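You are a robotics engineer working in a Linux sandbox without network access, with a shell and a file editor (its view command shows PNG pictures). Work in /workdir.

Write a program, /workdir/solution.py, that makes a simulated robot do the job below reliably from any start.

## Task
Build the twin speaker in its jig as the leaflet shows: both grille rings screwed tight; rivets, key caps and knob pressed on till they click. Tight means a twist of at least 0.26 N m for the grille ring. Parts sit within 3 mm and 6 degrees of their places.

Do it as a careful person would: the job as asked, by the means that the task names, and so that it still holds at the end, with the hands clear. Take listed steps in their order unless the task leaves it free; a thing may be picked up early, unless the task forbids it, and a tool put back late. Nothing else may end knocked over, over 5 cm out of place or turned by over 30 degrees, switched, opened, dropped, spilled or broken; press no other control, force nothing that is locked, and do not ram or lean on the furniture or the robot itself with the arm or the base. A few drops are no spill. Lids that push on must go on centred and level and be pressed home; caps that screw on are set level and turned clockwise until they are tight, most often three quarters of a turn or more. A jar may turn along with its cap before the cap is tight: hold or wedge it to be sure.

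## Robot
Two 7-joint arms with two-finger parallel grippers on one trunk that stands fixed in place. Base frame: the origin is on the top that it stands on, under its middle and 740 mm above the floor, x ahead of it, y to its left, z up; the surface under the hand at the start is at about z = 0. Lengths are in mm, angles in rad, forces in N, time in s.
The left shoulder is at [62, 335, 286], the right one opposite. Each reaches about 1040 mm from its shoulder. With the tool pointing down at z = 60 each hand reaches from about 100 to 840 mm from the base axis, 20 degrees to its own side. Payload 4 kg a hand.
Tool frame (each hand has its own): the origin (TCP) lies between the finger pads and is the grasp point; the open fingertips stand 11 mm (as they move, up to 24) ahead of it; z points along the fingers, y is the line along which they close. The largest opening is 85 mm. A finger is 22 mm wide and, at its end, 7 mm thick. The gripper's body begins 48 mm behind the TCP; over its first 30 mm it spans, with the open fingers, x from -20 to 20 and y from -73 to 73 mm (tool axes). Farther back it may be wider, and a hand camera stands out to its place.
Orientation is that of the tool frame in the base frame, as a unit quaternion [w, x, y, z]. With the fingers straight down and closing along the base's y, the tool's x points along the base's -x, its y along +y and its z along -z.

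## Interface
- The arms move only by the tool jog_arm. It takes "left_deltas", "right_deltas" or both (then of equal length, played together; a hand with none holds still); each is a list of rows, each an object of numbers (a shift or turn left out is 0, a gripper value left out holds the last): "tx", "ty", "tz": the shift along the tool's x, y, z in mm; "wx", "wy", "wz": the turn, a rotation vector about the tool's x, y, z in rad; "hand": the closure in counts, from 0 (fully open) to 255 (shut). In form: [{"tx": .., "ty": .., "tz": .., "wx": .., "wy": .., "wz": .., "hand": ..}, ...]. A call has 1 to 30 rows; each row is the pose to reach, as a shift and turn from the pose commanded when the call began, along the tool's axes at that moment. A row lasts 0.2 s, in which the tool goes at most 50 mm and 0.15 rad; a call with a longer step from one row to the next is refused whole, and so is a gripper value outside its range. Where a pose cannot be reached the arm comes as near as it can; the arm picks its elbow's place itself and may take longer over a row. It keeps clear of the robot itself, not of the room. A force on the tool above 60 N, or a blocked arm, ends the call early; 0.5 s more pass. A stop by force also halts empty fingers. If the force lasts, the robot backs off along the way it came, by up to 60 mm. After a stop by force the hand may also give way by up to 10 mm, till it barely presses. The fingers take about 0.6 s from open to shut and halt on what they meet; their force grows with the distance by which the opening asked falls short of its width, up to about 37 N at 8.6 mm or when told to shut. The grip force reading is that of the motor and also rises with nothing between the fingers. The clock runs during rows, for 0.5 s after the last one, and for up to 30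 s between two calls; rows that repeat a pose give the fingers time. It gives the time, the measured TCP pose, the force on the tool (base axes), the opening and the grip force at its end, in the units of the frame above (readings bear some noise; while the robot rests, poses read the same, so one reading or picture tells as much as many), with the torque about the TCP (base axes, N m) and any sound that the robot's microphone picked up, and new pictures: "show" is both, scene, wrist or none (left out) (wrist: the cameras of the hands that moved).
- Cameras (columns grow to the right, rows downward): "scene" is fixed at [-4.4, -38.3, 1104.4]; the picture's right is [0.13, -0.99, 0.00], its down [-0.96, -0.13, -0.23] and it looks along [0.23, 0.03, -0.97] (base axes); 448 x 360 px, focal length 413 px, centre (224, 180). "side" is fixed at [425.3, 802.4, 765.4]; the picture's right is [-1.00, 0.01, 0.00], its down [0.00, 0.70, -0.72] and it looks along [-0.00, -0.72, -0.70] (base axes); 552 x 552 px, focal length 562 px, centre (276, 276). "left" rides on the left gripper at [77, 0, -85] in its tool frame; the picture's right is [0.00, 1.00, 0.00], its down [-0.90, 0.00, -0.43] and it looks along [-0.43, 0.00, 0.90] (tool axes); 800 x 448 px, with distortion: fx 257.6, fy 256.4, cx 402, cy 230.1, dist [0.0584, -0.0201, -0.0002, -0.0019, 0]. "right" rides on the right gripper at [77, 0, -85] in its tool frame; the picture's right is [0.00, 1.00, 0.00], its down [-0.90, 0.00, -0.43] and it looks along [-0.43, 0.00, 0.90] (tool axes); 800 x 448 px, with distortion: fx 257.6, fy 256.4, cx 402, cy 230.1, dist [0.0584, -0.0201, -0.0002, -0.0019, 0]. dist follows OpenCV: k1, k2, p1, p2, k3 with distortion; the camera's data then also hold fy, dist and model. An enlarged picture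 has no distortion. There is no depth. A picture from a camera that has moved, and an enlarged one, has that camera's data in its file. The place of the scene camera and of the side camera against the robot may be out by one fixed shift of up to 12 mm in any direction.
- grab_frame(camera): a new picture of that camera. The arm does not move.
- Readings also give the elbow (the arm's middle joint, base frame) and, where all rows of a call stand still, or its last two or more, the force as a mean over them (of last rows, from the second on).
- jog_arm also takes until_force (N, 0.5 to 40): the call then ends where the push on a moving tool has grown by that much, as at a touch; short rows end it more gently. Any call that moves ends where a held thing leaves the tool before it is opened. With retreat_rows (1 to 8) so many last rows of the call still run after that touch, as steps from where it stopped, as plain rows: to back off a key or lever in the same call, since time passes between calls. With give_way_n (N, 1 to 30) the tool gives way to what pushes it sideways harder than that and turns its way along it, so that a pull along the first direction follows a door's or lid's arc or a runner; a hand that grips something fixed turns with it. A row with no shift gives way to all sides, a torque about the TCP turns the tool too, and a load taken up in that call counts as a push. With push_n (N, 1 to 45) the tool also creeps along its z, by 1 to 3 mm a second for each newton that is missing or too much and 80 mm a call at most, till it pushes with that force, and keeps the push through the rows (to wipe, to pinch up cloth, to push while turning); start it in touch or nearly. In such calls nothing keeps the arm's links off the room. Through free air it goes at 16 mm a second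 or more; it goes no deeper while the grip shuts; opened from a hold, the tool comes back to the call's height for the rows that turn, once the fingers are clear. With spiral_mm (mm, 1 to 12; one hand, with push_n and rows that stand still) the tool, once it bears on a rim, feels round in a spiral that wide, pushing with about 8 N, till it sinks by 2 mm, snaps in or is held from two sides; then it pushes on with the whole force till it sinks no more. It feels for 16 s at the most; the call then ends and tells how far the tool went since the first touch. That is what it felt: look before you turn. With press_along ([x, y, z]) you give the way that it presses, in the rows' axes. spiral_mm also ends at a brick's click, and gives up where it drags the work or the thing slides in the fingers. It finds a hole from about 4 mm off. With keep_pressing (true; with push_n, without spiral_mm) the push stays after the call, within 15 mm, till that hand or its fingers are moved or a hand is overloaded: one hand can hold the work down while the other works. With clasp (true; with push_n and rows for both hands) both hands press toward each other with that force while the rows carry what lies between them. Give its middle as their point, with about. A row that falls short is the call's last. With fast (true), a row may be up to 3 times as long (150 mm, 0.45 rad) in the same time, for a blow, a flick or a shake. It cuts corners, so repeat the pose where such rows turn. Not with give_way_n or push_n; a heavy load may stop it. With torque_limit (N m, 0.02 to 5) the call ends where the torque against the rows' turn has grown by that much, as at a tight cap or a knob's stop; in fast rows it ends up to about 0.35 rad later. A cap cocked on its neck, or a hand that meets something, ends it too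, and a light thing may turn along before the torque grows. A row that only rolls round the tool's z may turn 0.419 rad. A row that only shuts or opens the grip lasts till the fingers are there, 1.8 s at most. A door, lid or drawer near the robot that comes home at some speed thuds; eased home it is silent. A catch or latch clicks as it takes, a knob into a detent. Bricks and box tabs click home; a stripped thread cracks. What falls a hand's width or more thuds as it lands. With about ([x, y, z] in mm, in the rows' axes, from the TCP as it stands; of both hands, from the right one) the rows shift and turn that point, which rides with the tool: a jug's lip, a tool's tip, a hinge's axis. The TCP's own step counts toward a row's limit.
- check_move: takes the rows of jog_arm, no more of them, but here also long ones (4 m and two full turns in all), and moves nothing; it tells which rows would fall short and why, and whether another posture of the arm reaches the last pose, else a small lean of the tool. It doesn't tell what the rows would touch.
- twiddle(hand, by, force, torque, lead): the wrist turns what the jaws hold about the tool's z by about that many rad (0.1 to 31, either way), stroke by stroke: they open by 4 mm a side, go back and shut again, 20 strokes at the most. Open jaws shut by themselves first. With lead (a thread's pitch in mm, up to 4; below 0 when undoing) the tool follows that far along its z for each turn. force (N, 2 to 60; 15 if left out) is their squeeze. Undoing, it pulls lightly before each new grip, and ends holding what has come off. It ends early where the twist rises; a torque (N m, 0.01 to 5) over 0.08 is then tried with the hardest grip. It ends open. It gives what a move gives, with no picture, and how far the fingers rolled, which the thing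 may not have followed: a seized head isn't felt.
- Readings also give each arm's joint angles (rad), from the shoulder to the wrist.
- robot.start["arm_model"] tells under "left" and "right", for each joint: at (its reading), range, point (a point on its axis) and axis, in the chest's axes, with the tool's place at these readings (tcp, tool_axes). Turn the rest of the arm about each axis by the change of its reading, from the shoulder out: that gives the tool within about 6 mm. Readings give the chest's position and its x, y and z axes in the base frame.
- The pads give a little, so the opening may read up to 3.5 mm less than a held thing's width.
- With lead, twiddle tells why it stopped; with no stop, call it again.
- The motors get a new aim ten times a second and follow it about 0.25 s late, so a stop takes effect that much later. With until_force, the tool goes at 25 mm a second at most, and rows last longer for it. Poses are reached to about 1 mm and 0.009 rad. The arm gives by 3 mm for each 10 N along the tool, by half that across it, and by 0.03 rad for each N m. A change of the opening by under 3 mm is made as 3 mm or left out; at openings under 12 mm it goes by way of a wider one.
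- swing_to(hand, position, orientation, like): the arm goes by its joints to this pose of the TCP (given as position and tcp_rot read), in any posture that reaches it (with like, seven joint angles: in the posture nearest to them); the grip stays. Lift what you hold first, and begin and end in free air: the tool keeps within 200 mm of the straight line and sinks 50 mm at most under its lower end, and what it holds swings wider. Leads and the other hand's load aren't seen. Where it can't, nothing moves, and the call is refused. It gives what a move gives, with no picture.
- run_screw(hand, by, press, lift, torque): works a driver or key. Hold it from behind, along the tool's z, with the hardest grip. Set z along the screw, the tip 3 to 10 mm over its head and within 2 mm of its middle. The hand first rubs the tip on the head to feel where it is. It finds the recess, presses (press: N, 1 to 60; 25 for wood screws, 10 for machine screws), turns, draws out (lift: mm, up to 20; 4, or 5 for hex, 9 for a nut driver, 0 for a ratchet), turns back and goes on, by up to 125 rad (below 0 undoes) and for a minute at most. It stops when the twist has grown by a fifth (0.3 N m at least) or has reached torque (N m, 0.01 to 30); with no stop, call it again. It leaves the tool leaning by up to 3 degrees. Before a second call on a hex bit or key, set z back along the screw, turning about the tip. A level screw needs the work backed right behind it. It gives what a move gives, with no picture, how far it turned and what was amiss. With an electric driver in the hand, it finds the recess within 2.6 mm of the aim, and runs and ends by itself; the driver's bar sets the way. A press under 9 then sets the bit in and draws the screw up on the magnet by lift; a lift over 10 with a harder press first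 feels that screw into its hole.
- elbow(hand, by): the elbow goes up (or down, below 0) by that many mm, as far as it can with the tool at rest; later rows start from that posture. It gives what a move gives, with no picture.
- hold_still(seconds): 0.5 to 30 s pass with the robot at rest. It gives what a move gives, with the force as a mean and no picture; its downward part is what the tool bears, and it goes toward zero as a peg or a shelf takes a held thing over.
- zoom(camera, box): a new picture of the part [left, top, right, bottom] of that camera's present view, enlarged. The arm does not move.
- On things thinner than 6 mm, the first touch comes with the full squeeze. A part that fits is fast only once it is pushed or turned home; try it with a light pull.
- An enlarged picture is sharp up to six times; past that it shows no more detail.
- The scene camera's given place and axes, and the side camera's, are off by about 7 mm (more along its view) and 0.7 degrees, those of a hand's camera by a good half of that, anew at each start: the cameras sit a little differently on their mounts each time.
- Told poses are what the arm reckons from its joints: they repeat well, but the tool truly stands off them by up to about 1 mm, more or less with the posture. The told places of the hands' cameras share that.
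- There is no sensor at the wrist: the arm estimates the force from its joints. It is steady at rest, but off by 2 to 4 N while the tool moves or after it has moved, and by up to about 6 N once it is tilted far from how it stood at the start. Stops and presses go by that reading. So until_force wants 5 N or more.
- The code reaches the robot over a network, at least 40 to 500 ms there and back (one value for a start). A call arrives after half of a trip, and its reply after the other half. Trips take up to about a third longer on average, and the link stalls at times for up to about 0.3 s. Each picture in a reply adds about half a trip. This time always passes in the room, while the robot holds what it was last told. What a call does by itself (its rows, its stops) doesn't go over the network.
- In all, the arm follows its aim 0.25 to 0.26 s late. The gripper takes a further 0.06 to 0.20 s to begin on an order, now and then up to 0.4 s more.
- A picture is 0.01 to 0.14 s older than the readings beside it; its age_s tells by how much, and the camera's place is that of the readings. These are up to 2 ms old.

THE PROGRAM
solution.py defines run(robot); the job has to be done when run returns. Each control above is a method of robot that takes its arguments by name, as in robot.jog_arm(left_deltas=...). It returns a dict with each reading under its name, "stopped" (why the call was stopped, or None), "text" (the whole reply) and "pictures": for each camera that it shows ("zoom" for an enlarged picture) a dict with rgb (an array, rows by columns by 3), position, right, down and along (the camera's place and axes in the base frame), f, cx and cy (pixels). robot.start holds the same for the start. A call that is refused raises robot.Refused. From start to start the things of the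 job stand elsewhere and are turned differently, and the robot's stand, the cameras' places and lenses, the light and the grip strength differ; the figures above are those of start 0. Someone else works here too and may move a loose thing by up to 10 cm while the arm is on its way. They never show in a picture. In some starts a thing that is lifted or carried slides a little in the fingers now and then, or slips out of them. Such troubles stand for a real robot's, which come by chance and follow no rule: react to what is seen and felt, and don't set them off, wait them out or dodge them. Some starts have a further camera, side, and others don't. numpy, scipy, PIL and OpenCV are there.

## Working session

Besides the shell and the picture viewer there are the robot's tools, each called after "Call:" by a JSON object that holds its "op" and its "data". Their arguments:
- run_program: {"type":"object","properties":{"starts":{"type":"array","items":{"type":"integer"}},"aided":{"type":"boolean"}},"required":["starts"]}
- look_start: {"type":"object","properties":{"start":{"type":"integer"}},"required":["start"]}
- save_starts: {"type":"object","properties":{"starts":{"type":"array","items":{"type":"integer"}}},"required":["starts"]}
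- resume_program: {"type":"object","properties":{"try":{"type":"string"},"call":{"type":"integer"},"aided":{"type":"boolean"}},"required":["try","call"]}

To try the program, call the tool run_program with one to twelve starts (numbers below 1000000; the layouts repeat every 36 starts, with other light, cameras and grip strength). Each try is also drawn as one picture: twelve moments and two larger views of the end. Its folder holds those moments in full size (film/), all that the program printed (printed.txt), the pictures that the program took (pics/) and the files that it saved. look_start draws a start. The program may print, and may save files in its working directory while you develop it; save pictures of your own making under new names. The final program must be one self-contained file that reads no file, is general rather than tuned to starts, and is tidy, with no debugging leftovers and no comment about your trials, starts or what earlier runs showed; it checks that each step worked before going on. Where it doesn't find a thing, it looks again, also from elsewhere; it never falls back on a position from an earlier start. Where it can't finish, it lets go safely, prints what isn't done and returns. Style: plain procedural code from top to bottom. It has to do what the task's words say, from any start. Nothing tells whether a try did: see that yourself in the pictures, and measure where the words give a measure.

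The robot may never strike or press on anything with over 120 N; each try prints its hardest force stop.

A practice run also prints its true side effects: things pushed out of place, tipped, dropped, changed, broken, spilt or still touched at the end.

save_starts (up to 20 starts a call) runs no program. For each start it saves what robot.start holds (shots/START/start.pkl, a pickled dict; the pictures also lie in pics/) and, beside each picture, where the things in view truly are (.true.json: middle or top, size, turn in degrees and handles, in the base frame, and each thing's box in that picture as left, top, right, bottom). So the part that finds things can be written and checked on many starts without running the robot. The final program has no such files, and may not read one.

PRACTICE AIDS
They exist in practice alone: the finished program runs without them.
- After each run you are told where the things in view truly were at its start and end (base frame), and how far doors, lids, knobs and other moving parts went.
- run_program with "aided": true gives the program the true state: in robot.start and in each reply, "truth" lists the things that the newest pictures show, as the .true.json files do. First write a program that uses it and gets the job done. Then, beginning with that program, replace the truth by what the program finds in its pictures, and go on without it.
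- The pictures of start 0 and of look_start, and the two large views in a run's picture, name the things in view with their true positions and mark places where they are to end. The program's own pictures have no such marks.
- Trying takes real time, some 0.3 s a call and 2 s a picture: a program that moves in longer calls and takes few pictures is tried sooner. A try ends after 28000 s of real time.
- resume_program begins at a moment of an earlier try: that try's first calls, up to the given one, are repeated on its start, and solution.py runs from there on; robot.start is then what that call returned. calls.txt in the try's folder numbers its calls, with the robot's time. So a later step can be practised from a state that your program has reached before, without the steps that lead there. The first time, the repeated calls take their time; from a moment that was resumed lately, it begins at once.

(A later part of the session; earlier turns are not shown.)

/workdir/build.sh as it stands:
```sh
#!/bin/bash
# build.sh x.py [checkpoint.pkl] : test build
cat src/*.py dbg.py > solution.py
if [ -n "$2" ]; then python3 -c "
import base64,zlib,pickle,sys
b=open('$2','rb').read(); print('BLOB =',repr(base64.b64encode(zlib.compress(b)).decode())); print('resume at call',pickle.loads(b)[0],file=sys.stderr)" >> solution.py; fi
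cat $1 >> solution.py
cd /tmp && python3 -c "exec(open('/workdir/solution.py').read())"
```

```bash
cd /workdir && ./build.sh x0.py && cat lg.py && cat sh.py | head -40
```

```text
import sys,glob,re
run,pat=sys.argv[1],(sys.argv[2] if len(sys.argv)>2 else '.')
lo,hi=(int(sys.argv[3]),int(sys.argv[4])) if len(sys.argv)>4 else (0,99999)
for d in sorted(glob.glob(f'runs/{run}*')):
    print('==',d)
    for l in open(d+'/log.txt'):
        m=re.match(r'\[\d+ #(\d+)\] *',l)
        if not m: print(l.rstrip()[:200]); continue
        if lo<=int(m[1])<=hi and re.search(pat,l):
            l=m[1]+' '+l[m.end():].rstrip()
            l=re.sub(r' +',' ',l).replace('[ ','[').replace(' ]',']').replace('the commanded pose is now the measured one','')
            if 'UNTIL' in l and 'heard' not in l: continue
            print(l[:int(sys.argv[5]) if len(sys.argv)>5 else 210])
import sys
from dev2 import *
def setup(v):
    cell.clear(); cell.update(v['state']); cell['reading']=v['reading']; cell['room']=make_room(); cell.setdefault('in vain',[]); cell.setdefault('doubtful',[]); cell.setdefault('failed',[])
def show(run,names,cols=2,scale=1,over=True,gain=1.0):
    ims=[]
    for n in names:
        v=load(f'runs/{run}/{n}.pkl'); setup(v)
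        items=[]
        if over:
            for h in HANDS:
                if cell['held'][h]: items.append((SHAPES[cell['held'][h]['kind']],tool(h)@cell['held'][h]['grip']))
            if over==2: items+=pieces_of([cell['housing']]+cell['built']+[t for t in cell['loose'] if in_picture(v,project(v,middle_of(t)))])
        im=draw(v,items,gain); cv2.putText(im,n,(5,20),0,0.7,(255,255,0),2); ims.append(im)
    montage(ims,cols,scale=scale)
if __name__=='__main__':
    import glob,os
    run=os.path.basename(glob.glob(f'runs/{sys.argv[1]}*')[0])
    show(run,sys.argv[5:],int(sys.argv[2]),1 if int(sys.argv[2])<3 else 0.66,int(sys.argv[3]),float(sys.argv[4]))
```

Call:
{"op": "run_program", "data": {"starts": [11,12,13,14,15,16]}}

```text
start 11: the program ran to its end; ended at 1276 s after 558 calls; force stops 0; side effects: none; picture: runs/026_start11/film.png
truly, at the start (base frame, mm): battery pack middle [419.0, 110.0, 10.0], turned -71.0 degrees; felt pad middle [192.0, 296.0, 8.0], turned -138.0 degrees; felt pad middle [290.0, 473.0, 8.0], turned 179.0 degrees; amplifier board middle [344.0, 312.0, 15.0], turned -76.0 degrees; front panel middle [465.0, 497.0, 7.0], turned -44.0 degrees; speaker driver middle [163.0, -124.0, 17.0], turned -160.0 degrees; speaker driver middle [263.0, -311.0, 17.0], turned -45.0 degrees; grille ring middle [417.0, -193.0, 10.0], turned 22.0 degrees; grille ring middle [164.0, 55.0, 10.0], turned 173.0 degrees; push rivet middle [400.0, 190.0, 12.0], turned -108.0 degrees; push rivet middle [177.0, 153.0, 12.0], turned -102.0 degrees; push rivet middle [528.0, -121.0, 12.0], turned -2.0 degrees; push rivet middle [476.0, 180.0, 12.0], turned -80.0 degrees; red key cap middle [330.0, -197.0, 6.0], turned 50.0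 degrees; white key cap middle [315.0, -156.0, 6.0], turned -84.0 degrees; yellow key cap middle [491.0, -244.0, 6.0], turned -158.0 degrees
truly, at the end (base frame, mm): battery pack middle [309.0, 90.0, 22.0], turned 91.0 degrees; felt pad middle [310.0, 158.0, 20.0], turned 90.0 degrees; felt pad middle [311.0, 23.0, 20.0], turned -89.0 degrees; amplifier board middle [309.0, 91.0, 50.0], turned -90.0 degrees; front panel middle [309.0, 90.0, 55.0], turned -90.0 degrees; speaker driver middle [310.0, 24.0, 53.0], turned 128.0 degrees; speaker driver middle [310.0, 156.0, 53.0], turned 176.0 degrees; grille ring middle [309.0, 156.0, 64.0], turned 158.0 degrees; grille ring middle [310.0, 24.0, 64.0], turned 131.0 degrees; push rivet middle [274.0, -11.0, 53.0], turned -176.0 degrees; push rivet middle [346.0, -10.0, 53.0], turned 102.0 degrees; push rivet middle [346.0, 192.0, 53.0], turned -177.0 degrees; push rivet middle [274.0, 191.0, 53.0], turned 51.0 degrees; red key cap middle [293.0, 109.0, 62.0], turned 20.0 degrees; white key cap middle [293.0, 91.0, 62.0], turned -113.0 degrees; yellow key cap middle [293.0, 73.0, 62.0], turned -83.0 degrees
The speaker is built.

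start 12: the program ran to its end; ended at 1280 s after 511 calls; force stops 0; side effects: none; picture: runs/026_start12/film.png
truly, at the start (base frame, mm): battery pack middle [214.0, 198.0, 10.0], turned 45.0 degrees; felt pad middle [187.0, 49.0, 8.0], turned -31.0 degrees; felt pad middle [235.0, 431.0, 8.0], turned -32.0 degrees; amplifier board middle [475.0, 60.0, 15.0], turned -93.0 degrees; front panel middle [485.0, 369.0, 7.0], turned 129.0 degrees; speaker driver middle [539.0, -272.0, 17.0], turned -9.0 degrees; speaker driver middle [444.0, -331.0, 17.0], turned 139.0 degrees; grille ring middle [453.0, -249.0, 10.0], turned -6.0 degrees; grille ring middle [317.0, -281.0, 10.0], turned 174.0 degrees; push rivet middle [413.0, -41.0, 12.0], turned 13.0 degrees; push rivet middle [449.0, 7.0, 12.0], turned 70.0 degrees; push rivet middle [447.0, -176.0, 12.0], turned 32.0 degrees; push rivet middle [124.0, -231.0, 12.0], turned -3.0 degrees; red key cap middle [311.0, -355.0, 6.0], turned 163.0 degrees; white key cap middle [363.0, -407.0, 6.0], turned -46.0 degrees; yellow key cap middle [346.0, -213.0, 6.0], turned 62.0 degrees
truly, at the end (base frame, mm): battery pack middle [310.0, -9.0, 22.0], turned -89.0 degrees; felt pad middle [310.0, 58.0, 20.0], turned -90.0 degrees; felt pad middle [310.0, -77.0, 20.0], turned -90.0 degrees; amplifier board middle [310.0, -9.0, 50.0], turned -90.0 degrees; front panel middle [309.0, -10.0, 55.0], turned 90.0 degrees; speaker driver middle [310.0, 56.0, 53.0], turned -87.0 degrees; speaker driver middle [310.0, -75.0, 53.0], turned -132.0 degrees; grille ring middle [309.0, 56.0, 64.0], turned 70.0 degrees; grille ring middle [310.0, -76.0, 64.0], turned 112.0 degrees; push rivet middle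 [274.0, 91.0, 53.0], turned -88.0 degrees; push rivet middle [346.0, 92.0, 53.0], turned -174.0 degrees; push rivet middle [347.0, -110.0, 53.0], turned -47.0 degrees; push rivet middle [275.0, -111.0, 53.0], turned 49.0 degrees; red key cap middle [294.0, 8.0, 62.0], turned 13.0 degrees; white key cap middle [294.0, -10.0, 62.0], turned 59.0 degrees; yellow key cap middle [294.0, -28.0, 62.0], turned 137.0 degrees
The speaker is built.

start 13: the program ran to its end; ended at 1310 s after 618 calls; force stops 0; side effects: none; picture: runs/026_start13/film.png
truly, at the start (base frame, mm): 
truly, at the end (base frame, mm): battery pack middle [260.0, -59.0, 22.0], turned -90.0 degrees; felt pad middle [260.0, -127.0, 20.0], turned -90.0 degrees; felt pad middle [259.0, 9.0, 20.0], turned -90.0 degrees; amplifier board middle [261.0, -59.0, 50.0], turned -90.0 degrees; front panel middle [260.0, -59.0, 55.0], turned -90.0 degrees; speaker driver middle [261.0, -125.0, 53.0], turned 121.0 degrees; speaker driver middle [258.0, 7.0, 53.0], turned 79.0 degrees; grille ring middle [260.0, -125.0, 64.0], turned 119.0 degrees; grille ring middle [259.0, 7.0, 64.0], turned 137.0 degrees; push rivet middle [296.0, 41.0, 53.0], turned -178.0 degrees; push rivet middle [296.0, -160.0, 53.0], turned 80.0 degrees; push rivet middle [224.0, -161.0, 53.0], turned -55.0 degrees; push rivet middle [224.0, 41.0, 53.0], turned 179.0 degrees; red key cap middle [245.0, -41.0, 62.0], turned 148.0 degrees; white key cap middle [245.0, -59.0, 62.0], turned -71.0 degrees; yellow key cap middle [245.0, -77.0, 62.0], turned -20.0 degrees
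The speaker is built.

start 14: the program ran to its end; ended at 1262 s after 580 calls; force stops 0; side effects: none; picture: runs/026_start14/film.png
truly, at the start (base frame, mm): battery pack middle [165.0, 374.0, 10.0], turned -39.0 degrees; felt pad middle [172.0, 40.0, 8.0], turned 32.0 degrees; felt pad middle [200.0, 452.0, 8.0], turned -79.0 degrees; amplifier board middle [154.0, 173.0, 15.0], turned -161.0 degrees; front panel middle [475.0, 295.0, 7.0], turned -98.0 degrees; speaker driver middle [500.0, 27.0, 17.0], turned -162.0 degrees; speaker driver middle [451.0, -486.0, 17.0], turned 151.0 degrees; grille ring middle [548.0, -287.0, 10.0], turned -57.0 degrees; grille ring middle [605.0, -390.0, 10.0], turned 130.0 degrees; push rivet middle [456.0, 85.0, 12.0], turned 175.0 degrees; push rivet middle [439.0, -18.0, 12.0], turned -7.0 degrees; push rivet middle [211.0, -212.0, 12.0], turned 98.0 degrees; push rivet middle [524.0, -98.0, 12.0], turned -86.0 degrees; red key cap middle [400.0, -112.0, 6.0], turned -55.0 degrees; white key cap middle [429.0, -282.0, 6.0], turned 57.0 degrees; yellow key cap middle [303.0, -329.0, 6.0], turned 47.0 degrees
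truly, at the end (base frame, mm): battery pack middle [310.0, -10.0, 22.0], turned -90.0 degrees; felt pad middle [310.0, 58.0, 20.0], turned -89.0 degrees; felt pad middle [311.0, -78.0, 20.0], turned 90.0 degrees; amplifier board middle [310.0, -11.0, 50.0], turned -90.0 degrees; front panel middle [310.0, -11.0, 55.0], turned -90.0 degrees; speaker driver middle [309.0, 55.0, 53.0], turned 139.0 degrees; speaker driver middle [311.0, -78.0, 53.0], turned -92.0 degrees; grille ring middle [309.0, 55.0, 64.0], turned 38.0 degrees; grille ring middle [310.0, -77.0, 64.0], turned 27.0 degrees; push rivet middle [274.0, 90.0, 53.0], turned 155.0 degrees; push rivet middle [347.0, -111.0, 53.0], turned 65.0 degrees; push rivet middle [275.0, -112.0, 53.0], turned -156.0 degrees; push rivet middle [346.0, 91.0, 53.0], turned 100.0 degrees; red key cap middle [294.0, 7.0, 62.0], turned -146.0 degrees; white key cap middle [294.0, -11.0, 62.0], turned 136.0 degrees; yellow key cap middle [294.0, -29.0, 62.0], turned 2.0 degrees
The speaker is built.

start 15: the program ran to its end; ended at 3021 s after 646 calls; force stops 0; side effects: none; picture: runs/026_start15/film.png
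truly, at the start (base frame, mm): battery pack middle [501.0, 218.0, 10.0], turned -73.0 degrees; felt pad middle [122.0, 226.0, 8.0], turned -77.0 degrees; felt pad middle [358.0, 367.0, 8.0], turned 78.0 degrees; amplifier board middle [448.0, 104.0, 15.0], turned -74.0 degrees; front panel middle [481.0, 436.0, 7.0], turned -87.0 degrees; speaker driver middle [427.0, -245.0, 17.0], turned 103.0 degrees; speaker driver middle [255.0, -355.0, 17.0], turned 28.0 degrees; grille ring middle [117.0, -17.0, 10.0], turned -143.0 degrees; grille ring middle [387.0, -142.0, 10.0], turned 6.0 degrees; push rivet middle [471.0, -147.0, 12.0], turned 23.0 degrees; push rivet middle [520.0, -301.0, 12.0], turned -93.0 degrees; push rivet middle [517.0, -395.0, 12.0], turned 98.0 degrees; push rivet middle [359.0, -219.0, 12.0], turned -84.0 degrees; red key cap middle [517.0, -15.0, 6.0], turned 113.0 degrees; white key cap middle [558.0, -311.0, 6.0], turned -36.0 degrees; yellow key cap middle [173.0, 64.0, 6.0], turned -112.0 degrees
truly, at the end (base frame, mm): battery pack middle [501.0, 218.0, 10.0], turned -73.0 degrees; felt pad middle [42.0, 218.0, 8.0], turned -77.0 degrees; felt pad middle [311.0, 108.0, 20.0], turned -90.0 degrees; amplifier board middle [448.0, 104.0, 15.0], turned -74.0 degrees; front panel middle [481.0, 436.0, 7.0], turned -87.0 degrees; speaker driver middle [427.0, -245.0, 17.0], turned 103.0 degrees; speaker driver middle [255.0, -355.0, 17.0], turned 28.0 degrees; grille ring middle [117.0, -17.0, 10.0], turned -143.0 degrees; grille ring middle [387.0, -142.0, 10.0], turned 6.0 degrees; push rivet middle [471.0, -147.0, 12.0], turned 23.0 degrees; push rivet middle [520.0, -301.0, 12.0], turned -93.0 degrees; push rivet middle [517.0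, -395.0, 12.0], turned 98.0 degrees; push rivet middle [359.0, -219.0, 12.0], turned -84.0 degrees; red key cap middle [517.0, -15.0, 6.0], turned 113.0 degrees; white key cap middle [558.0, -311.0, 6.0], turned -36.0 degrees; yellow key cap middle [173.0, 64.0, 6.0], turned -112.0 degrees
Not built in: felt pad, battery pack, amplifier board, front panel, push rivet, push rivet, push rivet, push rivet, speaker driver, speaker driver, grille ring, grille ring, red key cap, white key cap, yellow key cap, knob

start 16: the program ran to its end; ended at 2539 s after 1066 calls; force stops 0; side effects: none; picture: runs/026_start16/film.png
truly, at the start (base frame, mm): battery pack middle [384.0, 306.0, 10.0], turned -157.0 degrees; felt pad middle [168.0, 253.0, 8.0], turned -157.0 degrees; felt pad middle [256.0, 288.0, 8.0], turned -133.0 degrees; amplifier board middle [453.0, 144.0, 15.0], turned -73.0 degrees; front panel middle [426.0, 479.0, 7.0], turned 1.0 degrees; speaker driver middle [339.0, -179.0, 17.0], turned 10.0 degrees; speaker driver middle [252.0, -141.0, 17.0], turned -91.0 degrees; grille ring middle [117.0, -49.0, 10.0], turned 128.0 degrees; grille ring middle [350.0, -301.0, 10.0], turned -117.0 degrees; push rivet middle [373.0, 182.0, 12.0], turned -90.0 degrees; push rivet middle [445.0, -157.0, 12.0], turned 16.0 degrees; push rivet middle [365.0, -101.0, 12.0], turned -53.0 degrees; push rivet middle [117.0, 66.0, 12.0], turned -131.0 degrees; red key cap middle [486.0, -151.0, 6.0], turned -49.0 degrees; white key cap middle [348.0, 44.0, 6.0], turned 89.0 degrees; yellow key cap middle [476.0, -7.0, 6.0], turned 150.0 degrees
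truly, at the end (base frame, mm): battery pack middle [260.0, 90.0, 22.0], turned -90.0 degrees; felt pad middle [260.0, 22.0, 20.0], turned -89.0 degrees; felt pad middle [260.0, 158.0, 20.0], turned 90.0 degrees; amplifier board middle [259.0, 89.0, 50.0], turned -90.0 degrees; front panel middle [260.0, 90.0, 55.0], turned -90.0 degrees; speaker driver middle [260.0, 156.0, 53.0], turned -21.0 degrees; speaker driver middle [261.0, 23.0, 53.0], turned -44.0 degrees; grille ring middle [260.0, 24.0, 64.0], turned -80.0 degrees; grille ring middle [260.0, 156.0, 64.0], turned -23.0 degrees; push rivet middle [224.0, -11.0, 53.0], turned 151.0 degrees; push rivet middle [296.0, 191.0, 53.0], turned -106.0 degrees; push rivet middle [224.0, 191.0, 53.0], turned 127.0 degrees; push rivet middle [296.0, -11.0, 53.0], turned -170.0 degrees; red key cap middle [243.0, 107.0, 62.0], turned -95.0 degrees; white key cap middle [243.0, 89.0, 62.0], turned -2.0 degrees; yellow key cap middle [243.0, 71.0, 62.0], turned -180.0 degrees
The speaker is built.
```

```bash
cd /workdir && python3 lg.py 026_start15 '.' 20 130 200 | cut -c1-230 | head -70
```

```text
== runs/026_start15
22 calib [0.97 0.96 0.95 0.95 0.84 0.87] [0.44 0.32 -2.59] [7.08 -1.74 2.74] [310.17 40. 0.44] -1.3
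22 calib [0.97 0.97 0.95 0.94 0.84 0.87] [0.48 0.32 -2.58] [7.09 -1.96 3.04] [310.11 40.01 0.42] -1.6
22 calib [0.97 0.97 0.95 0.94 0.84 0.87] [0.49 0.32 -2.58] [7.09 -2. 3.08] [310.11 40.01 0.42] -1.6
41 calib [0.95 0.93 0.94 0.8 0.67 0.71] [3.02 -3.79 6.6] [8.7 -5.86 -5.16] [309.78 40.31 2.73] -0.1
41 calib [0.94 0.93 0.93 0.96 0.93 0.93] [2.75 -5.17 9.24] [8.45 -4.45 -5.98] [309.8 40.23 -0.06] 1.0
41 calib [0.95 0.93 0.93 0.96 0.93 0.93] [2.72 -5.17 9.24] [8.43 -4.27 -6.15] [309.8 40.23 -0.06] 1.2
42 survey [('front panel', [481.0, 437.0, 6.0], 0.96), ('rack', [450.0, -44.0, 8.0], 0.93), ('amplifier board', [448.0, 105.0, 14.0], 0.96), ('grille ring', [117.0, -16.0, 10.0], 0.99), ('grille ring'
42 checkpoint 0
42 PLAN felt pad ('left', 13.1, array([0., 0., -1.]), 58, [])
45 look1 felt pad 1.0 [-0.37 -1.64 0.] 0.0
47 look2 felt pad 1.0 [-0.16 0.19 0.09] [358.13 366.57 0.09]
49 left [358.7, 366.6, 28.0] F [-0.1, -0.5, 0.5] T [0.11, -0.21, -0.08] w 27.6 25.1
50 place felt pad left 8.1
54 held 1.0 [0.68 0.17 -1.07] [-1.79 11.05 3.76]
55 locate housing 0.89 [0.33 -0.03 0.02] -2.3 [310.13 40.2 -0.05]
57 touch felt pad (0, 0) [0.18 -0.02 -1.02] [-4.75 -2.94 3.46]
57 left [310.1, 108.1, 40.2] F [0.3, -0.3, 2.1] T [-0.01, -0.07, 0.03] w 27.6 25.1
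60 SEAT felt pad 0.89 0.99 [0.74 0.44 -0.2] [1.58 -2.76 -3.82]
60 checkpoint 1
60 PLAN felt pad ('right', 16.7, array([0. , 0.3 , -0.96]), 58, ['spot'])
67 look1 felt pad 1.0 [0.81 2.97 0.] 1.53
67 PLAN felt pad ('right', 30.9, array([0.3 , -0. , -0.96]), 52, ['spot'])
72 look1 felt pad 1.0 [0.45 -0.15 0.] 0.0
74 look2 felt pad 0.02 [0.12 0.01 0.19] [121.47 226.22 0.19]
74 find again felt pad [121.35 226.21 25.] 130
98 strays [([42.0, 218.0, 8.0], 0.05, 0.96), ([53.0, 221.0, 9.0], 0.06, 0.67), ([41.0, 206.0, -1.0], 1.07, 0.0)]
```

```bash
cd /workdir && python3 lg.py 026_start16 'PLAN|LOST|find again|strays|no grasp|no way|REFUSED|left the|survey' 0 2000 170 | head -70
```

```text
== runs/026_start16
42 survey [('front panel', [425.0, 480.0, 6.0], 0.9), ('rack', [400.0, 5.0, 8.0], 0.97), ('amplifier board', [453.0, 144.0, 14.0], 0.93), ('grille ring', [352.0, -301.0, 
59 survey [('front panel', [425.0, 480.0, 6.0], 0.89), ('rack', [400.0, 6.0, 8.0], 0.95), ('amplifier board', [453.0, 145.0, 14.0], 0.93), ('grille ring', [351.0, -301.0,
85 survey [('front panel', [425.0, 480.0, 6.0], 0.95), ('rack', [400.0, 6.0, 8.0], 1.0), ('amplifier board', [453.0, 145.0, 14.0], 0.94), ('grille ring', [351.0, -301.0, 
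85 PLAN felt pad ('right', 21.9, array([0., 0., -1.]), 58, [])
103 PLAN felt pad ('right', 15.6, array([0.3 , 0. , -0.96]), 52, ['spot'])
121 PLAN felt pad ('right', 11.7, array([0., 0., -1.]), 58, [])
142 find again felt pad [259.91 22.72 25.] 130
149 strays [([260.0, 24.0, 33.0], 0.55, 0.67), ([259.0, 158.0, 35.0], 0.07, 0.6), ([270.0, 23.0, 8.0], 1.76, 0.0), ([274.0, 23.0, 22.0], 0.11, 0.46), ([246.0, 23.0, 5.0],
155 strays [([260.0, 23.0, 20.0], 0.01, 0.7), ([272.0, 19.0, 32.0], 1.78, 0.39), ([270.0, 24.0, 6.0], 1.27, 0.0), ([251.0, 29.0, 22.0], 1.65, 0.32), ([261.0, 33.0, 7.0], 
155 PLAN felt pad ('right', 33.6, array([0., -0., -1.]), 58, [])
173 PLAN battery pack ('left', 16.3, array([0., -0., -1.]), 50, [])
193 PLAN amplifier board ('left', 11.8, array([-0., 0., -1.]), 64, [])
212 PLAN front panel ('left', 12.9, array([-0., 0., -1.]), 60.8, [])
231 PLAN push rivet ('right', 12.4, array([0., -0., 1.]), 18, ['hand_over'])
268 PLAN push rivet ('left', 17.8, array([0., 0., 1.]), 18, ['hand_over'])
295 REFUSED swing_to it found no way there; nothing moved
297 REFUSED swing_to it found no way there; nothing moved
299 REFUSED swing_to it found no way there; nothing moved
301 REFUSED swing_to it found no way there; nothing moved
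303 REFUSED swing_to it found no way there; nothing moved
305 REFUSED swing_to it found no way there; nothing moved
307 REFUSED swing_to it found no way there; nothing moved
309 REFUSED swing_to it found no way there; nothing moved
311 REFUSED swing_to it found no way there; nothing moved
313 REFUSED swing_to it found no way there; nothing moved
315 REFUSED swing_to it found no way there; nothing moved
317 REFUSED swing_to it found no way there; nothing moved
319 REFUSED swing_to it found no way there; nothing moved
321 REFUSED swing_to it found no way there; nothing moved
323 REFUSED swing_to it found no way there; nothing moved
325 REFUSED swing_to it found no way there; nothing moved
327 REFUSED swing_to it found no way there; nothing moved
329 REFUSED swing_to it found no way there; nothing moved
331 REFUSED swing_to it found no way there; nothing moved
333 REFUSED swing_to it found no way there; nothing moved
335 REFUSED swing_to it found no way there; nothing moved
337 REFUSED swing_to it found no way there; nothing moved
339 REFUSED swing_to it found no way there; nothing moved
341 REFUSED swing_to it found no way there; nothing moved
343 REFUSED swing_to it found no way there; nothing moved
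345 REFUSED swing_to it found no way there; nothing moved
347 REFUSED swing_to it found no way there; nothing moved
349 REFUSED swing_to it found no way there; nothing moved
351 REFUSED swing_to it found no way there; nothing moved
353 REFUSED swing_to it found no way there; nothing moved
355 REFUSED swing_to it found no way there; nothing moved
357 REFUSED swing_to it found no way there; nothing moved
359 REFUSED swing_to it found no way there; nothing moved
361 REFUSED swing_to it found no way there; nothing moved
363 REFUSED swing_to it found no way there; nothing moved
365 REFUSED swing_to it found no way there; nothing moved
367 REFUSED swing_to it found no way there; nothing moved
369 REFUSED swing_to it found no way there; nothing moved
371 REFUSED swing_to it found no way there; nothing moved
373 REFUSED swing_to it found no way there; nothing moved
375 REFUSED swing_to it found no way there; nothing moved
377 REFUSED swing_to it found no way there; nothing moved
380 REFUSED swing_to it found no way there; nothing moved
382 REFUSED swing_to it found no way there; nothing moved
384 REFUSED swing_to it found no way there; nothing moved
386 REFUSED swing_to it found no way there; nothing moved
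388 REFUSED swing_to it found no way there; nothing moved
390 REFUSED swing_to it found no way there; nothing moved
392 REFUSED swing_to it found no way there; nothing moved
394 REFUSED swing_to it found no way there; nothing moved
401 find again push rivet [450. 165.29 25.] 130
408 strays [([449.0, 166.0, 11.0], 0.07, 0.93), ([567.0, 114.0, 63.0], 1.04, 0.54), ([567.0, 127.0, 65.0], 1.05, 0.5), ([570.0, 122.0, 67.0], 1.82, 0.46)]
414 strays [([450.0, 166.0, 12.0], 0.01, 0.82), ([450.0, 166.0, 12.0], 0.01, 0.82)]
414 PLAN push rivet ('right', 19.5, array([-0., -0., -1.]), 26, [])Exception ignored on flushing sys.stdout:
BrokenPipeError: [Errno 32] Broken pipe
```

```bash
cd /workdir && python3 lg.py 026_start15 '^(?!.*(REFUSED|calib))' 98 700 150 2>/dev/null | grep -v "^[0-9]* strays" | head -60; python3 lg.py 026_start16 'REFUSED' 0 2000 20 | wc -l
```

```text
== runs/026_start15
138 survey [('front panel', [482.0, 437.0, 6.0], 0.96), ('rack', [450.0, -45.0, 8.0], 0.9), ('amplifier board', [449.0, 105.0, 14.0], 0.92), ('grille 
138 find again felt pad [34.61 217.31 25.] 30
142 >> jog_arm ["left hand out of reach, approached as far as the arm can: row 5 (row 5: the arm would meet the robot's body; short by 23.0 mm and 0.0
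150 >> jog_arm ["left hand out of reach, approached as far as the arm can: row 5 (row 5: the arm would meet the robot's body; short by 23.0 mm and 0.0
153 find again felt pad [140.13 125.2 25.] 125
177 find again felt pad [310.13 125.2 25.] 125
183 find again felt pad [140.13 295.2 25.] 125
216 find again felt pad [310.13 -44.8 25.] 125
228 find again felt pad [310.13 295.2 25.] 125
241 find again felt pad [140.13 -44.8 25.] 125
266 find again felt pad [480.13 125.2 25.] 125
306 find again felt pad [480.13 -44.8 25.] 125
342 PLAN felt pad None
360 survey [('front panel', [481.0, 437.0, 6.0], 0.97), ('rack', [450.0, -45.0, 8.0], 0.96), ('amplifier board', [448.0, 104.0, 14.0], 0.9), ('grille 
360 find again felt pad [33.83 217.22 25.] 30
364 >> jog_arm ["left hand out of reach, approached as far as the arm can: row 5 (row 5: the arm would meet the robot's body; short by 21.0 mm and 0.0
372 >> jog_arm ["left hand out of reach, approached as far as the arm can: row 5 (row 5: the arm would meet the robot's body; short by 23.0 mm and 0.0
375 find again felt pad [310.13 -44.8 25.] 125
390 find again felt pad [310.13 125.2 25.] 125
408 find again felt pad [140.13 -44.8 25.] 125
433 find again felt pad [140.13 125.2 25.] 125
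457 find again felt pad [480.13 -44.8 25.] 125
499 PLAN felt pad None
517 survey [('front panel', [482.0, 437.0, 6.0], 0.96), ('rack', [450.0, -45.0, 8.0], 0.94), ('amplifier board', [448.0, 105.0, 14.0], 0.95), ('grille
517 find again felt pad [36.16 221.31 25.] 30
529 find again felt pad [310.13 -44.8 25.] 125
544 find again felt pad [310.13 125.2 25.] 125
550 find again felt pad [140.13 -44.8 25.] 125
575 find again felt pad [140.13 125.2 25.] 125
606 find again felt pad [480.13 -44.8 25.] 125
644 PLAN felt pad None
646 END ['felt pad', 'battery pack', 'amplifier board', 'front panel', 'push rivet', 'push rivet', 'push rivet', 'push rivet', 'speaker driver', 'spea
54
```

```bash
cd /workdir && python3 lg.py 026_start16 '^(?!.*(REFUSED|calib))' 121 172 190 2>/dev/null | head -30;  python3 lg.py 026_start16 '^(?!.*(REFUSED|calib))' 268 1100 150 2>/dev/null | grep -E "PLAN|find again|set down|held|no " | head -60
```

```text
== runs/026_start16
121 PLAN felt pad ('right', 11.7, array([0., 0., -1.]), 58, [])
125 look1 felt pad 1.0 [0.45 0.03 0.] 0.0
127 look2 felt pad 0.99 [0.16 -0.27 0.2] [475.61 -259.35 0.18]
129 right [475.5, -259.1, 27.9] F [-0.7, 0.1, 0.2] T [0.01, 0.02, 0.07] w 28.4 21.6
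130 place felt pad right 7.8
134 held 1.0 [-0.52 0.17 -0.26] [1.58 4.63 -1.06]
135 locate housing 0.82 [-0.15 -0.16 0.16] 0.0 [259.79 90.72 0.23]
137 touch felt pad (0, 0) [0.46 0.2 -0.58] [-3.75 -2.66 3.22]
137 right [260.2, 23.4, 40.2] F [-0.5, -0.4, 0.9] T [0.16, -0.08, 0.31] w 28.4 21.8
140 SEAT felt pad 0.97 3.62 [0.87 -2.21 -2.6] [-0.21 1.49 -3.68]
142 SEAT felt pad 0.97 3.85 [0.89 -1.97 -2.99] [-0.09 4.18 -3.68]
142 find again felt pad [259.91 22.72 25.] 130
149 strays [([260.0, 24.0, 33.0], 0.55, 0.67), ([259.0, 158.0, 35.0], 0.07, 0.6), ([270.0, 23.0, 8.0], 1.76, 0.0), ([274.0, 23.0, 22.0], 0.11, 0.46), ([246.0, 23.0, 5.0], 1.52, 0.0), ([256.0
155 strays [([260.0, 23.0, 20.0], 0.01, 0.7), ([272.0, 19.0, 32.0], 1.78, 0.39), ([270.0, 24.0, 6.0], 1.27, 0.0), ([251.0, 29.0, 22.0], 1.65, 0.32), ([261.0, 33.0, 7.0], 1.42, 0.0), ([261.0,
155 PLAN felt pad ('right', 33.6, array([0., -0., -1.]), 58, [])
158 look1 felt pad 0.88 [0.1 0.13 -0.14] 0.01
160 look2 felt pad 0.75 [-0.37 0.02 0.04] [260.01 22.73 12.23]
162 right [260.3, 22.7, 40.8] F [-0.8, -1.3, 1.9] T [0.14, 0.06, 0.0] w 28.8 22.5
163 place felt pad right 7.2
167 held 1.0 [0.72 0.17 -0.79] [-6.16 12. 9.74]
168 locate housing 0.8 [-0.19 -0.46 -0.07] 0.2 [259.6 90.26 0.16]
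170 touch felt pad (0, 0) [0.51 -0.25 -0.88] [3.18 -0.46 -2.67]
170 right [259.8, 22.7, 41.1] F [-0.9, -0.9, 0.8] T [0.13, -0.15, 0.31] w 28.4 20.2
268 PLAN push rivet ('left', 17.8, array([0., 0., 1.]), 18, ['hand_over'])
283 held 1.0 [-0.44 0.05 0.34] [2.25 2.83 -0.25]
397 held 0.89 [-0.65 0.1 1.25] [-0.7 4.55 -0.33]
399 set down [449.98 165.32 0.] [-0.06 -0.4 0.17]
401 find again push rivet [450. 165.29 25.] 130
414 PLAN push rivet ('right', 19.5, array([-0., -0., -1.]), 26, [])
427 held 0.84 [-0.76 0.13 0.55] [-1.24 13.61 -0.56]
435 PLAN push rivet ('left', 11.7, array([0., 0., 1.]), 18, ['hand_over'])
452 held 1.0 [-0.28 0.19 0.05] [-3.98 -0.51 0.35]
469 held 0.92 [-0.63 -0.45 1.59] [1.32 10.16 0.22]
477 PLAN push rivet ('left', 18.0, array([0.29, 0.08, 0.96]), 18, ['hand_over'])
497 held 1.0 [0.4 0.44 0.5] [4.58 -9.12 -8.54]
513 held 0.89 [-0.02 -0.04 1.75] [7.01 -0.56 -0.77]
520 PLAN speaker driver ('left', 12.2, array([0., 0., -1.]), 60, [])
534 held 0.96 [-0.57 -0.09 0.64] [10.73 -1.51 -2.38]
540 PLAN speaker driver ('right', 11.9, array([-0., 0., -1.]), 60, [])
553 held 0.93 [-0.45 -0.3 0.38] [1.45 -8.97 -1.07]
559 PLAN grille ring ('right', 14.0, array([-0., 0., -1.]), 70, [])
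571 held 0.97 [-0.39 0.33 -0.21] [-6.91 -3.46 -6.4]
582 PLAN grille ring ('right', 9.8, array([-0.15, 0.26, -0.96]), 70, ['spot'])
594 held 0.97 [-0.37 -0.1 0.39] [0.84 -4.07 2.2]
596 set down [425. 165.63 0.] [-0.14 -0.31 -0.5]
598 PLAN grille ring ('right', 9.3, array([-0., -0., -1.]), 70, [])
611 held 0.99 [0.57 -0.12 0.05] [-2.78 4.12 -6.04]
616 held 0.99 [0.58 -0.13 0.03] [-2.62 6. -7.47]
621 held 0.99 [0.58 -0.13 0.02] [-2.61 6.17 -6.97]
626 held 0.99 [0.58 -0.13 0.02] [-2.75 6.78 -6.49]
631 held 0.99 [0.37 -0.13 -0.24] [1.23 -149.16 -1.63]
642 PLAN red key cap ('left', 13.8, array([0., -0., -1.]), 25.3, [])
655 held 0.99 [-0.45 0.05 0.5] [0. 0. 0.]
662 find again white key cap [485.97 -150.93 25.] 130
755 find again white key cap [536.64 271.24 25.] 30
804 find again white key cap [429.49 5.73 25.] 125
817 PLAN white key cap ('left', 16.8, array([-0., 0., -1.]), 25.3, [])
830 held 0.99 [-0.34 0.05 0.48] [0. 0. 0.]
837 PLAN yellow key cap ('right', 14.4, array([-0., 0., -1.]), 25.3, [])
851 held 1.0 [-0.28 0.07 0.1] [0. 0. 0.]
858 PLAN knob ('left', 18.2, array([-0., 0., -1.]), 33.9, [])
875 held 0.91 [0.15 0.29 -0.11] [0. 0. 0.]
884 held 0.9 [-0.11 0.25 -4.74] [0. 0. 0.]
893 held 0.91 [-0.18 0.21 -4.7] [0. 0. 0.]
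902 held 0.91 [-0.22 0.23 -4.68] [0. 0. 0.]
907 held 0.9 [-0.17 0.22 -4.75] [0. 0. 0.]
916 held 0.9 [-0. 0.23 -4.97] [0. 0. 0.]
921 held 0.91 [-0.23 0.24 -4.71] [0. 0. 0.]
926 held 0.9 [-0.2 0.22 -4.75] [0. 0. 0.]
934 held 0.9 [0.22 0.26 -5.43] [0. 0. 0.]
936 set down [400. 165.15 0.] [0.37 -0.08 -0.48]
938 find again knob [400. 165.15 25.] 130
951 PLAN knob ('right', 12.3, array([-0., -0., -1.]), 33.9, [])
964 held 0.74 [0.79 0.16 -1.37] [0. 0. 0.]
973 held 0.61 [-1.12 0.4 -4.68] [0. 0. 0.]
978 held 0.76 [0.86 0.17 -6.67] [0. 0. 0.]
983 held 0.74 [1.14 0.16 -6.97] [0. 0. 0.]
988 held 0.76 [1.13 0.16 -6.97] [0. -0. 0.]
993 held 0.78 [1.14 0.17 -6.98] [0. -0. 0.]
998 held 0.76 [1.09 0.16 -6.94] [0. -0. 0.]
1003 held 0.79 [1.07 0.16 -6.92] [0. -0. 0.]
1011 held 0.82 [0.64 0.12 -6.37] [0. 0. 0.]
1013 set down [400. 164.89 0.] [0.22 -0.12 -0.64]
```

```bash
cd /workdir && python3 lg.py 026_start16 '^(?!.*(REFUSED|calib))' 858 1070 190 2>/dev/null | grep -v -E "locate|strays" | head -120
```

```text
== runs/026_start16
858 SEAT yellow key cap 1.0 0.87 [0.69 0.51 0.08] [-0.22 0.59 -0.]
858 checkpoint 16
858 PLAN knob ('left', 18.2, array([-0., 0., -1.]), 33.9, [])
866 look1 knob 0.77 [-0.54 -1.11 0.] 0.0
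868 look2 knob 0.79 [-0.07 -0.01 -0.48] [152.14 26.67 -0.48]
870 left [152.4, 26.5, 27.4] F [-0.3, 0.2, 0.6] T [-0.04, -0.14, -0.05] w 21.6 25.0
871 place knob left 9.6
875 held 0.91 [0.15 0.29 -0.11] [0. 0. 0.]
878 touch knob (0, 0) [-0.06 -0.08 -1.1] [-3.75 1.68 3.12]
878 left [271.4, 91.3, 84.8] F [-0.3, 0.1, 1.7] T [0.06, 0.03, -0.18] w 21.6 24.6
879 push 12
879 left [271.9, 90.6, 84.7] F [-1.3, 1.6, 11.6] T [0.05, 0.03, -0.18] w 21.6 24.8
880 push 18
880 left [272.2, 90.6, 81.3] F [-2.7, 2.9, 14.7] T [-0.06, -0.24, 0.12] w 21.6 24.4
881 push 24
881 left [272.5, 90.4, 79.8] F [-2.8, 2.2, 23.6] T [0.31, 0.01, 0.27] w 21.6 24.6
882 push 30
882 left [272.6, 90.2, 79.8] F [-3.4, 3.0, 29.0] T [0.35, 0.04, 0.22] w 21.6 24.9
884 held 0.9 [-0.11 0.25 -4.74] [0. 0. 0.]
887 touch knob (0, 0) [-0.16 0.26 -0.56] [4.28 -4.26 -0.87]
887 left [272.2, 91.0, 80.4] F [-0.2, -1.0, 2.0] T [0.16, -0.15, -0.1] w 21.6 24.8
888 push 12
888 left [272.4, 90.9, 80.1] F [0.4, -0.2, 11.4] T [0.21, -0.03, -0.07] w 21.6 24.4
889 push 18
889 left [272.4, 90.8, 80.1] F [-0.8, 1.0, 19.1] T [0.26, -0.04, -0.1] w 21.6 24.1
890 push 24
890 left [272.5, 90.7, 80.0] F [-1.4, 1.7, 24.3] T [0.28, -0.01, -0.1] w 21.6 24.9
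891 push 30
891 left [272.6, 90.6, 80.0] F [-3.7, 1.0, 29.4] T [0.31, 0.02, -0.07] w 21.6 24.7
893 held 0.91 [-0.18 0.21 -4.7] [0. 0. 0.]
896 touch knob (-1.1, 0) [0.64 0.82 -0.7] [-1.75 1.7 -0.95]
896 left [271.8, 90.7, 80.5] F [0.1, 0.4, 3.1] T [0.07, 0.01, 0.01] w 21.6 24.7
897 push 12
897 left [271.8, 90.7, 80.2] F [0.0, 1.0, 11.6] T [0.16, 0.2, -0.04] w 21.6 25.1
898 push 18
898 left [271.9, 90.6, 80.2] F [-0.8, 1.8, 16.9] T [0.23, 0.2, -0.05] w 21.6 24.7
899 push 24
899 left [271.9, 90.5, 80.1] F [-1.4, 2.6, 22.1] T [0.28, 0.24, -0.04] w 21.6 24.4
900 push 30
900 left [271.9, 90.3, 80.1] F [-2.2, 3.7, 29.8] T [0.33, 0.29, -0.04] w 21.6 25.3
902 held 0.91 [-0.22 0.23 -4.68] [0. 0. 0.]
905 touch knob (1.1, 0) [-0.02 -0.36 -7.26] [0.24 1.71 -1.08]
905 left [273.1, 92.1, 87.0] F [-1.5, 1.7, 1.6] T [-0.11, -0.13, 0.09] w 21.6 25.0
907 held 0.9 [-0.17 0.22 -4.75] [0. 0. 0.]
910 touch knob (0, 1.1) [-0.18 -0.51 -0.66] [2.26 -0.28 -1.57]
910 left [271.8, 90.8, 80.3] F [0.3, -0.5, 2.5] T [0.12, 0.07, 0.1] w 21.6 24.8
911 push 12
911 left [272.1, 90.4, 80.0] F [-0.6, 0.7, 10.2] T [0.27, 0.12, 0.13] w 21.6 24.9
912 push 18
912 left [272.3, 90.3, 80.0] F [-1.5, 1.9, 17.7] T [0.31, 0.14, 0.13] w 21.6 24.4
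913 push 24
913 left [272.1, 90.1, 80.0] F [-1.2, 1.8, 22.6] T [0.35, 0.17, 0.13] w 21.6 24.7
914 push 30
914 left [272.2, 90.0, 80.0] F [-2.2, 3.0, 30.3] T [0.4, 0.19, 0.12] w 21.6 24.6
916 held 0.9 [-0. 0.23 -4.97] [0. 0. 0.]
919 touch knob (0, -1.1) [-0.02 1.02 -6.94] [2.27 -2.28 -1.57]
919 left [271.9, 91.5, 86.5] F [-0.3, 0.4, 1.0] T [-0.05, -0.2, 0.12] w 21.6 24.7
921 held 0.91 [-0.23 0.24 -4.71] [0. 0. 0.]
924 touch knob (-2.2, 0) [-0.51 0.3 -7.42] [2.26 -0.29 5.85]
924 left [269.3, 90.8, 87.0] F [0.2, -0.3, 2.1] T [0.16, -0.06, 0.07] w 21.6 25.1
926 held 0.9 [-0.2 0.22 -4.75] [0. 0. 0.]
929 touch knob (2.2, 0) [0.06 -0.69 -7.39] [2.25 -0.28 -2.61]
929 left [274.6, 91.1, 86.9] F [-0.1, -0.6, 1.4] T [0.3, -0.08, 0.17] w 21.6 25.2
934 held 0.9 [0.22 0.26 -5.43] [0. 0. 0.]
936 set down [400. 165.15 0.] [0.37 -0.08 -0.48]
938 find again knob [400. 165.15 25.] 130
951 PLAN knob ('right', 12.3, array([-0., -0., -1.]), 33.9, [])
955 look1 knob 0.98 [-0.26 0.95 0.] 0.0
957 look2 knob 0.92 [0.17 -0.19 0.68] [400.32 165. 0.68]
959 right [400.5, 165.0, 28.8] F [-1.9, 1.2, -0.7] T [0.02, -0.36, 0.22] w 21.6 24.6
960 place knob right 8.9
964 held 0.74 [0.79 0.16 -1.37] [0. 0. 0.]
967 touch knob (0, 0) [0.28 0.55 -2.44] [1.02 -2.26 2.01]
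967 right [271.1, 90.8, 85.9] F [-2.4, -0.6, -0.1] T [0.21, -0.34, 0.15] w 21.6 25.0
968 push 12
968 right [271.4, 91.3, 85.6] F [-3.6, -3.1, 12.7] T [0.11, -0.39, 0.14] w 21.6 24.8
969 push 18
969 right [272.0, 91.6, 80.0] F [-3.9, -4.9, 18.4] T [0.07, -0.32, 0.2] w 21.6 24.8
970 push 24
970 right [272.0, 91.8, 79.9] F [-3.4, -4.8, 21.9] T [0.03, -0.3, 0.21] w 21.6 24.6
971 push 30
971 right [272.1, 92.0, 79.9] F [-5.5, -6.0, 29.6] T [-0.03, -0.24, 0.16] w 21.6 25.0
973 held 0.61 [-1.12 0.4 -4.68] [0. 0. 0.]
976 touch knob (0, 0) [-0.36 0.14 -5.76] [-0.97 -4.27 -0.37]
976 right [270.3, 89.7, 85.5] F [-2.0, 0.0, -1.9] T [0.2, -0.32, 0.18] w 21.6 24.3
978 held 0.76 [0.86 0.17 -6.67] [0. 0. 0.]
981 touch knob (-1.1, 0) [0.17 0.2 -6.06] [-0.98 -4.27 0.41]
981 right [271.6, 90.0, 85.6] F [-2.5, 0.3, -3.4] T [0.01, -0.34, 0.1] w 21.6 24.8
983 held 0.74 [1.14 0.16 -6.97] [0. 0. 0.]
986 touch knob (1.1, 0) [-0.92 0.1 -6.64] [-1.01 7.74 2.4]
986 right [270.6, 89.9, 86.1] F [-3.2, -0.3, -1.1] T [0.16, -0.47, 0.25] w 21.6 25.4
988 held 0.76 [1.13 0.16 -6.97] [0. -0. 0.]
991 touch knob (0, 1.1) [-0.22 0.4 -7.29] [-3.02 7.73 0.46]
991 right [271.0, 91.5, 86.7] F [-1.5, -0.9, 0.0] T [0.31, -0.22, 0.15] w 21.6 24.9
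993 held 0.78 [1.14 0.17 -6.98] [0. -0. 0.]
996 touch knob (0, -1.1) [0.1 -0.03 -6.89] [-6.98 -4.28 0.47]
996 right [270.7, 88.7, 86.3] F [-0.8, -0.3, 0.3] T [0.16, -0.25, 0.15] w 21.6 24.8
998 held 0.76 [1.09 0.16 -6.94] [0. -0. 0.]
1001 touch knob (-2.2, 0) [0.25 -0.06 -7.48] [-0.98 -4.27 0.46]
1001 right [272.7, 89.9, 86.9] F [-1.8, -1.5, -1.2] T [0.26, -0.32, 0.12] w 21.6 24.9
1003 held 0.79 [1.07 0.16 -6.92] [0. -0. 0.]
1006 touch knob (2.2, 0) [0.48 -0.13 -7.39] [-0.98 -2.27 0.46]
1006 right [268.1, 89.8, 86.8] F [-0.7, 0.1, -1.0] T [0.02, -0.23, 0.19] w 21.6 24.4
1011 held 0.82 [0.64 0.12 -6.37] [0. 0. 0.]
1013 set down [400. 164.89 0.] [0.22 -0.12 -0.64]
1015 find again knob [400. 164.89 25.] 130
1028 PLAN knob ('right', 19.8, array([-0., -0., -1.]), 33.9, [])
1031 look1 knob 0.97 [-0.1 -0.46 0.] 0.0
1033 look2 knob 0.9 [-0.19 0.12 -0.28] [400.35 165.75 -0.28]
1035 right [400.1, 165.5, 27.8] F [-2.1, 0.0, -1.4] T [0.19, -0.35, 0.23] w 21.6 24.8
1036 place knob right 15.0
1040 held 0.81 [0.98 0.01 -1.66] [0. 0. 0.]
1043 touch knob (0, 0) [1.32 0.76 -7.85] [-0.98 0.85 1.1]
1043 right [272.1, 90.3, 91.1] F [-1.5, -0.3, -0.8] T [0.16, -0.35, 0.29] w 21.6 24.5
1045 held 0.81 [0.99 0.02 -1.67] [0. 0. 0.]
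1048 touch knob (0, 0) [0.68 0.39 -7.36] [0.87 0.1 1.1]
1048 right [272.3, 89.8, 90.6] F [-1.6, -0.5, -0.9] T [0.19, -0.3, 0.15] w 21.6 24.5
1050 held 0.8 [1. 0.01 -1.68] [0. 0. 0.]
1053 touch knob (-1.1, 0) [1.72 2.43 -8.9] [-0.97 0.85 -7.48]
```

```bash
cd /workdir && python3 lg.py 026_start16 '^(?!.*(REFUSED|calib))' 1054 1070 190 2>/dev/null | grep -v -E "strays" ; for r in runs/02[26]_start*; do echo $r; grep -A14 "place knob" $r/log.txt | grep -E "held|touch|heard|push|SEAT" | cut -c1-130 | sed 's/^\[[0-9]* #[0-9]*\]//' | head -7; done
```

```text
== runs/026_start16
1055 held 0.78 [1.06 0.01 -1.84] [0. 0. 0.]
1056 locate amplifier board 0.3 [0.04 0.05 0.03] -0.2 [260.85 90.03 35.61]
1058 touch knob (1.1, 0) [-2.62 -2.53 -2.66] [0.87 0.1 3.29]
1058 right [271.8, 89.3, 85.2] F [-2.2, -0.8, 0.1] T [0.18, -0.27, 0.21] w 21.6 24.5
1059 push 12
1059 right [272.1, 90.1, 84.2] F [-3.2, -2.0, 11.7] T [0.04, -0.29, 0.2] w 21.6 24.4
1060 >> jog_arm ['heard: snap'] {'heard': 'snap'}
1060 push 18
1060 right [272.1, 90.5, 79.9] F [-4.9, -3.5, 18.9] T [0.02, -0.25, 0.24] w 21.6 25.0
1063 SEAT knob 0.25 0.7 [-0.21 1.28 -0.02] [-0.27 -1.52 0.]
1065 SEAT knob 0.29 0.62 [-0.07 1.2 -0.09] [-0.2 -0.01 -0.]
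1065 checkpoint 17
1066 END []
runs/022_start39
 held 0.78 [ 0.6   0.33 -2.63] [0. 0. 0.]
 touch knob (0, 0) [ 0.13 -0.24 -9.67] [-2.83  1.8  -2.38]
 held 0.78 [ 0.69  0.32 -2.74] [0. 0. 0.]
 touch knob (0, 0) [ 0.46 -0.35 -9.7 ] [ 3.19 -4.18  1.61]
 held 0.78 [ 0.66  0.32 -2.71] [0. 0. 0.]
 touch knob (-1.1, 0) [ 0.65 -0.35 -9.39] [ 5.19 -4.17  1.61]
 held 0.86 [ 1.16 -0.08 -2.46] [0. 0. 0.]
runs/022_start51
runs/022_start53
 held 0.93 [-0.72  0.1   0.63] [0. 0. 0.]
 touch knob (0, 0) [0.4  0.09 0.09] [ 0.   -2.   -1.03]
 push 12
 push 18
    >> jog_arm ['heard: snap'] {'heard': 'snap'}
 push 24
 SEAT knob 0.83 1.39 [ 0.53 -1.03 -0.74] [-1.89  1.34 -0.  ]
runs/022_start54
runs/022_start58
runs/022_start65
 held 0.91 [-0.52  0.13  0.7 ] [0. 0. 0.]
 touch knob (0, 0) [ 0.17  0.4  -0.8 ] [1.48 0.07 1.33]
 push 12
    >> jog_arm ['heard: snap'] {'heard': 'snap'}
 push 18
 SEAT knob 0.85 0.98 [ 0.75 -0.44 -0.37] [0.57 1.48 0.  ]
runs/022_start76
 held 0.66 [ 0.16  0.3  -2.3 ] [0. 0. 0.]
 touch knob (0, 0) [ 0.08  0.24 -8.58] [ 2.11 -1.33  1.1 ]
 held 0.67 [ 0.21  0.27 -2.36] [0. 0. 0.]
 touch knob (0, 0) [ 0.26  0.24 -8.69] [ 2.11 -1.33  1.12]
 held 0.68 [ 0.38  0.23 -2.55] [-0.  0.  0.]
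 touch knob (-1.1, 0) [-0.53  0.32 -8.67] [-9.91  2.63  1.32]
 held 0.79 [ 1.12 -0.37 -2.89] [0. 0. 0.]
runs/022_start78
 held 0.93 [-0.36  0.15  0.03] [0. 0. 0.]
 touch knob (0, 0) [-0.1  -0.44  0.04] [-3.5   2.05 -1.92]
 push 12
    >> jog_arm ['heard: snap'] {'heard': 'snap'}
 push 18
 SEAT knob 0.81 0.59 [-0.04  0.18 -0.5 ] [-3.77 -0.09 -0.  ]
runs/026_start11
 held 0.92 [-0.43  0.33  0.03] [0. 0. 0.]
 touch knob (0, 0) [ 0.17 -0.55 -1.19] [0.   0.   4.01]
 push 12
    >> jog_arm ['heard: snap'] {'heard': 'snap'}
 push 18
 SEAT knob 0.85 0.93 [0.55 0.61 0.07] [-1.84  6.25  0.  ]
runs/026_start12
 held 0.9 [-0.29  0.01  0.14] [0. 0. 0.]
 touch knob (0, 0) [ 0.3  -0.35 -1.53] [2.01 0.02 0.92]
 push 12
    >> jog_arm ['heard: snap'] {'heard': 'snap'}
 push 18
 SEAT knob 0.87 1.39 [0.68 0.46 1.1 ] [ 0.32  1.35 -0.  ]
runs/026_start13
 held 0.9 [0.39 0.17 0.42] [0. 0. 0.]
 touch knob (0, 0) [-0.17  0.18 -7.15] [ 1.73  3.   -2.2 ]
 held 0.92 [0.09 0.16 0.75] [0. 0. 0.]
 touch knob (0, 0) [ 0.29 -0.51 -6.8 ] [1.73 3.   0.05]
 held 0.91 [ 1.51  0.15 -1.62] [0. 0. 0.]
 touch knob (-1.1, 0) [ 0.15 -0.39 -7.76] [-0.26  2.99  8.34]
 held 0.75 [ 1.07 -0.03 -1.73] [0. 0. 0.]
runs/026_start14
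 held 0.88 [0.12 0.29 0.01] [0. 0. 0.]
 touch knob (0, 0) [-0.18  0.05 -0.71] [-2.07  1.47 -2.75]
 push 12
    >> jog_arm ['heard: snap'] {'heard': 'snap'}
 push 18
 SEAT knob 0.85 0.57 [ 0.13 -0.51 -0.17] [-0.34  2.18 -0.  ]
runs/026_start15
runs/026_start16
 held 0.91 [ 0.15  0.29 -0.11] [0. 0. 0.]
 touch knob (0, 0) [-0.06 -0.08 -1.1 ] [-3.75  1.68  3.12]
 push 12
 push 18
 push 24
 push 30
 held 0.9 [-0.11  0.25 -4.74] [0. 0. 0.]
```

```bash
cd /workdir && ls runs/026_start16 | grep -E "16.*png" | tr '\n' ' '; python3 sh.py 026_start16 3 1 1.3 take16a take16b held16 base16 held16_2 base16_2
```

```text
base16.png base16_10.png base16_11.png base16_12.png base16_13.png base16_14.png base16_15.png base16_16.png base16_17.png base16_18.png base16_19.png base16_2.png base16_20.png base16_3.png base16_4.png base16_5.png base16_6.png base16_7.png base16_8.png base16_9.png f16_0.png f16_0_2.png f16_0_3.png f16_0_4.png f16_1.png f16_1_2.png f16_1_3.png f16_1_4.png f16_2.png f16_2_2.png f16_2_3.png f16_2_4.png held16.png held16_10.png held16_11.png held16_12.png held16_13.png held16_14.png held16_15.png held16_16.png held16_17.png held16_18.png held16_19.png held16_2.png held16_20.png held16_21.png held16_22.png held16_3.png held16_4.png held16_5.png held16_6.png held16_7.png held16_8.png held16_9.png r0_16.png r14_16.png seat16.png seat16_2.png take16a.png take16a_2.png take16a_3.png take16b.png take16b_2.png take16b_3.png 
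```

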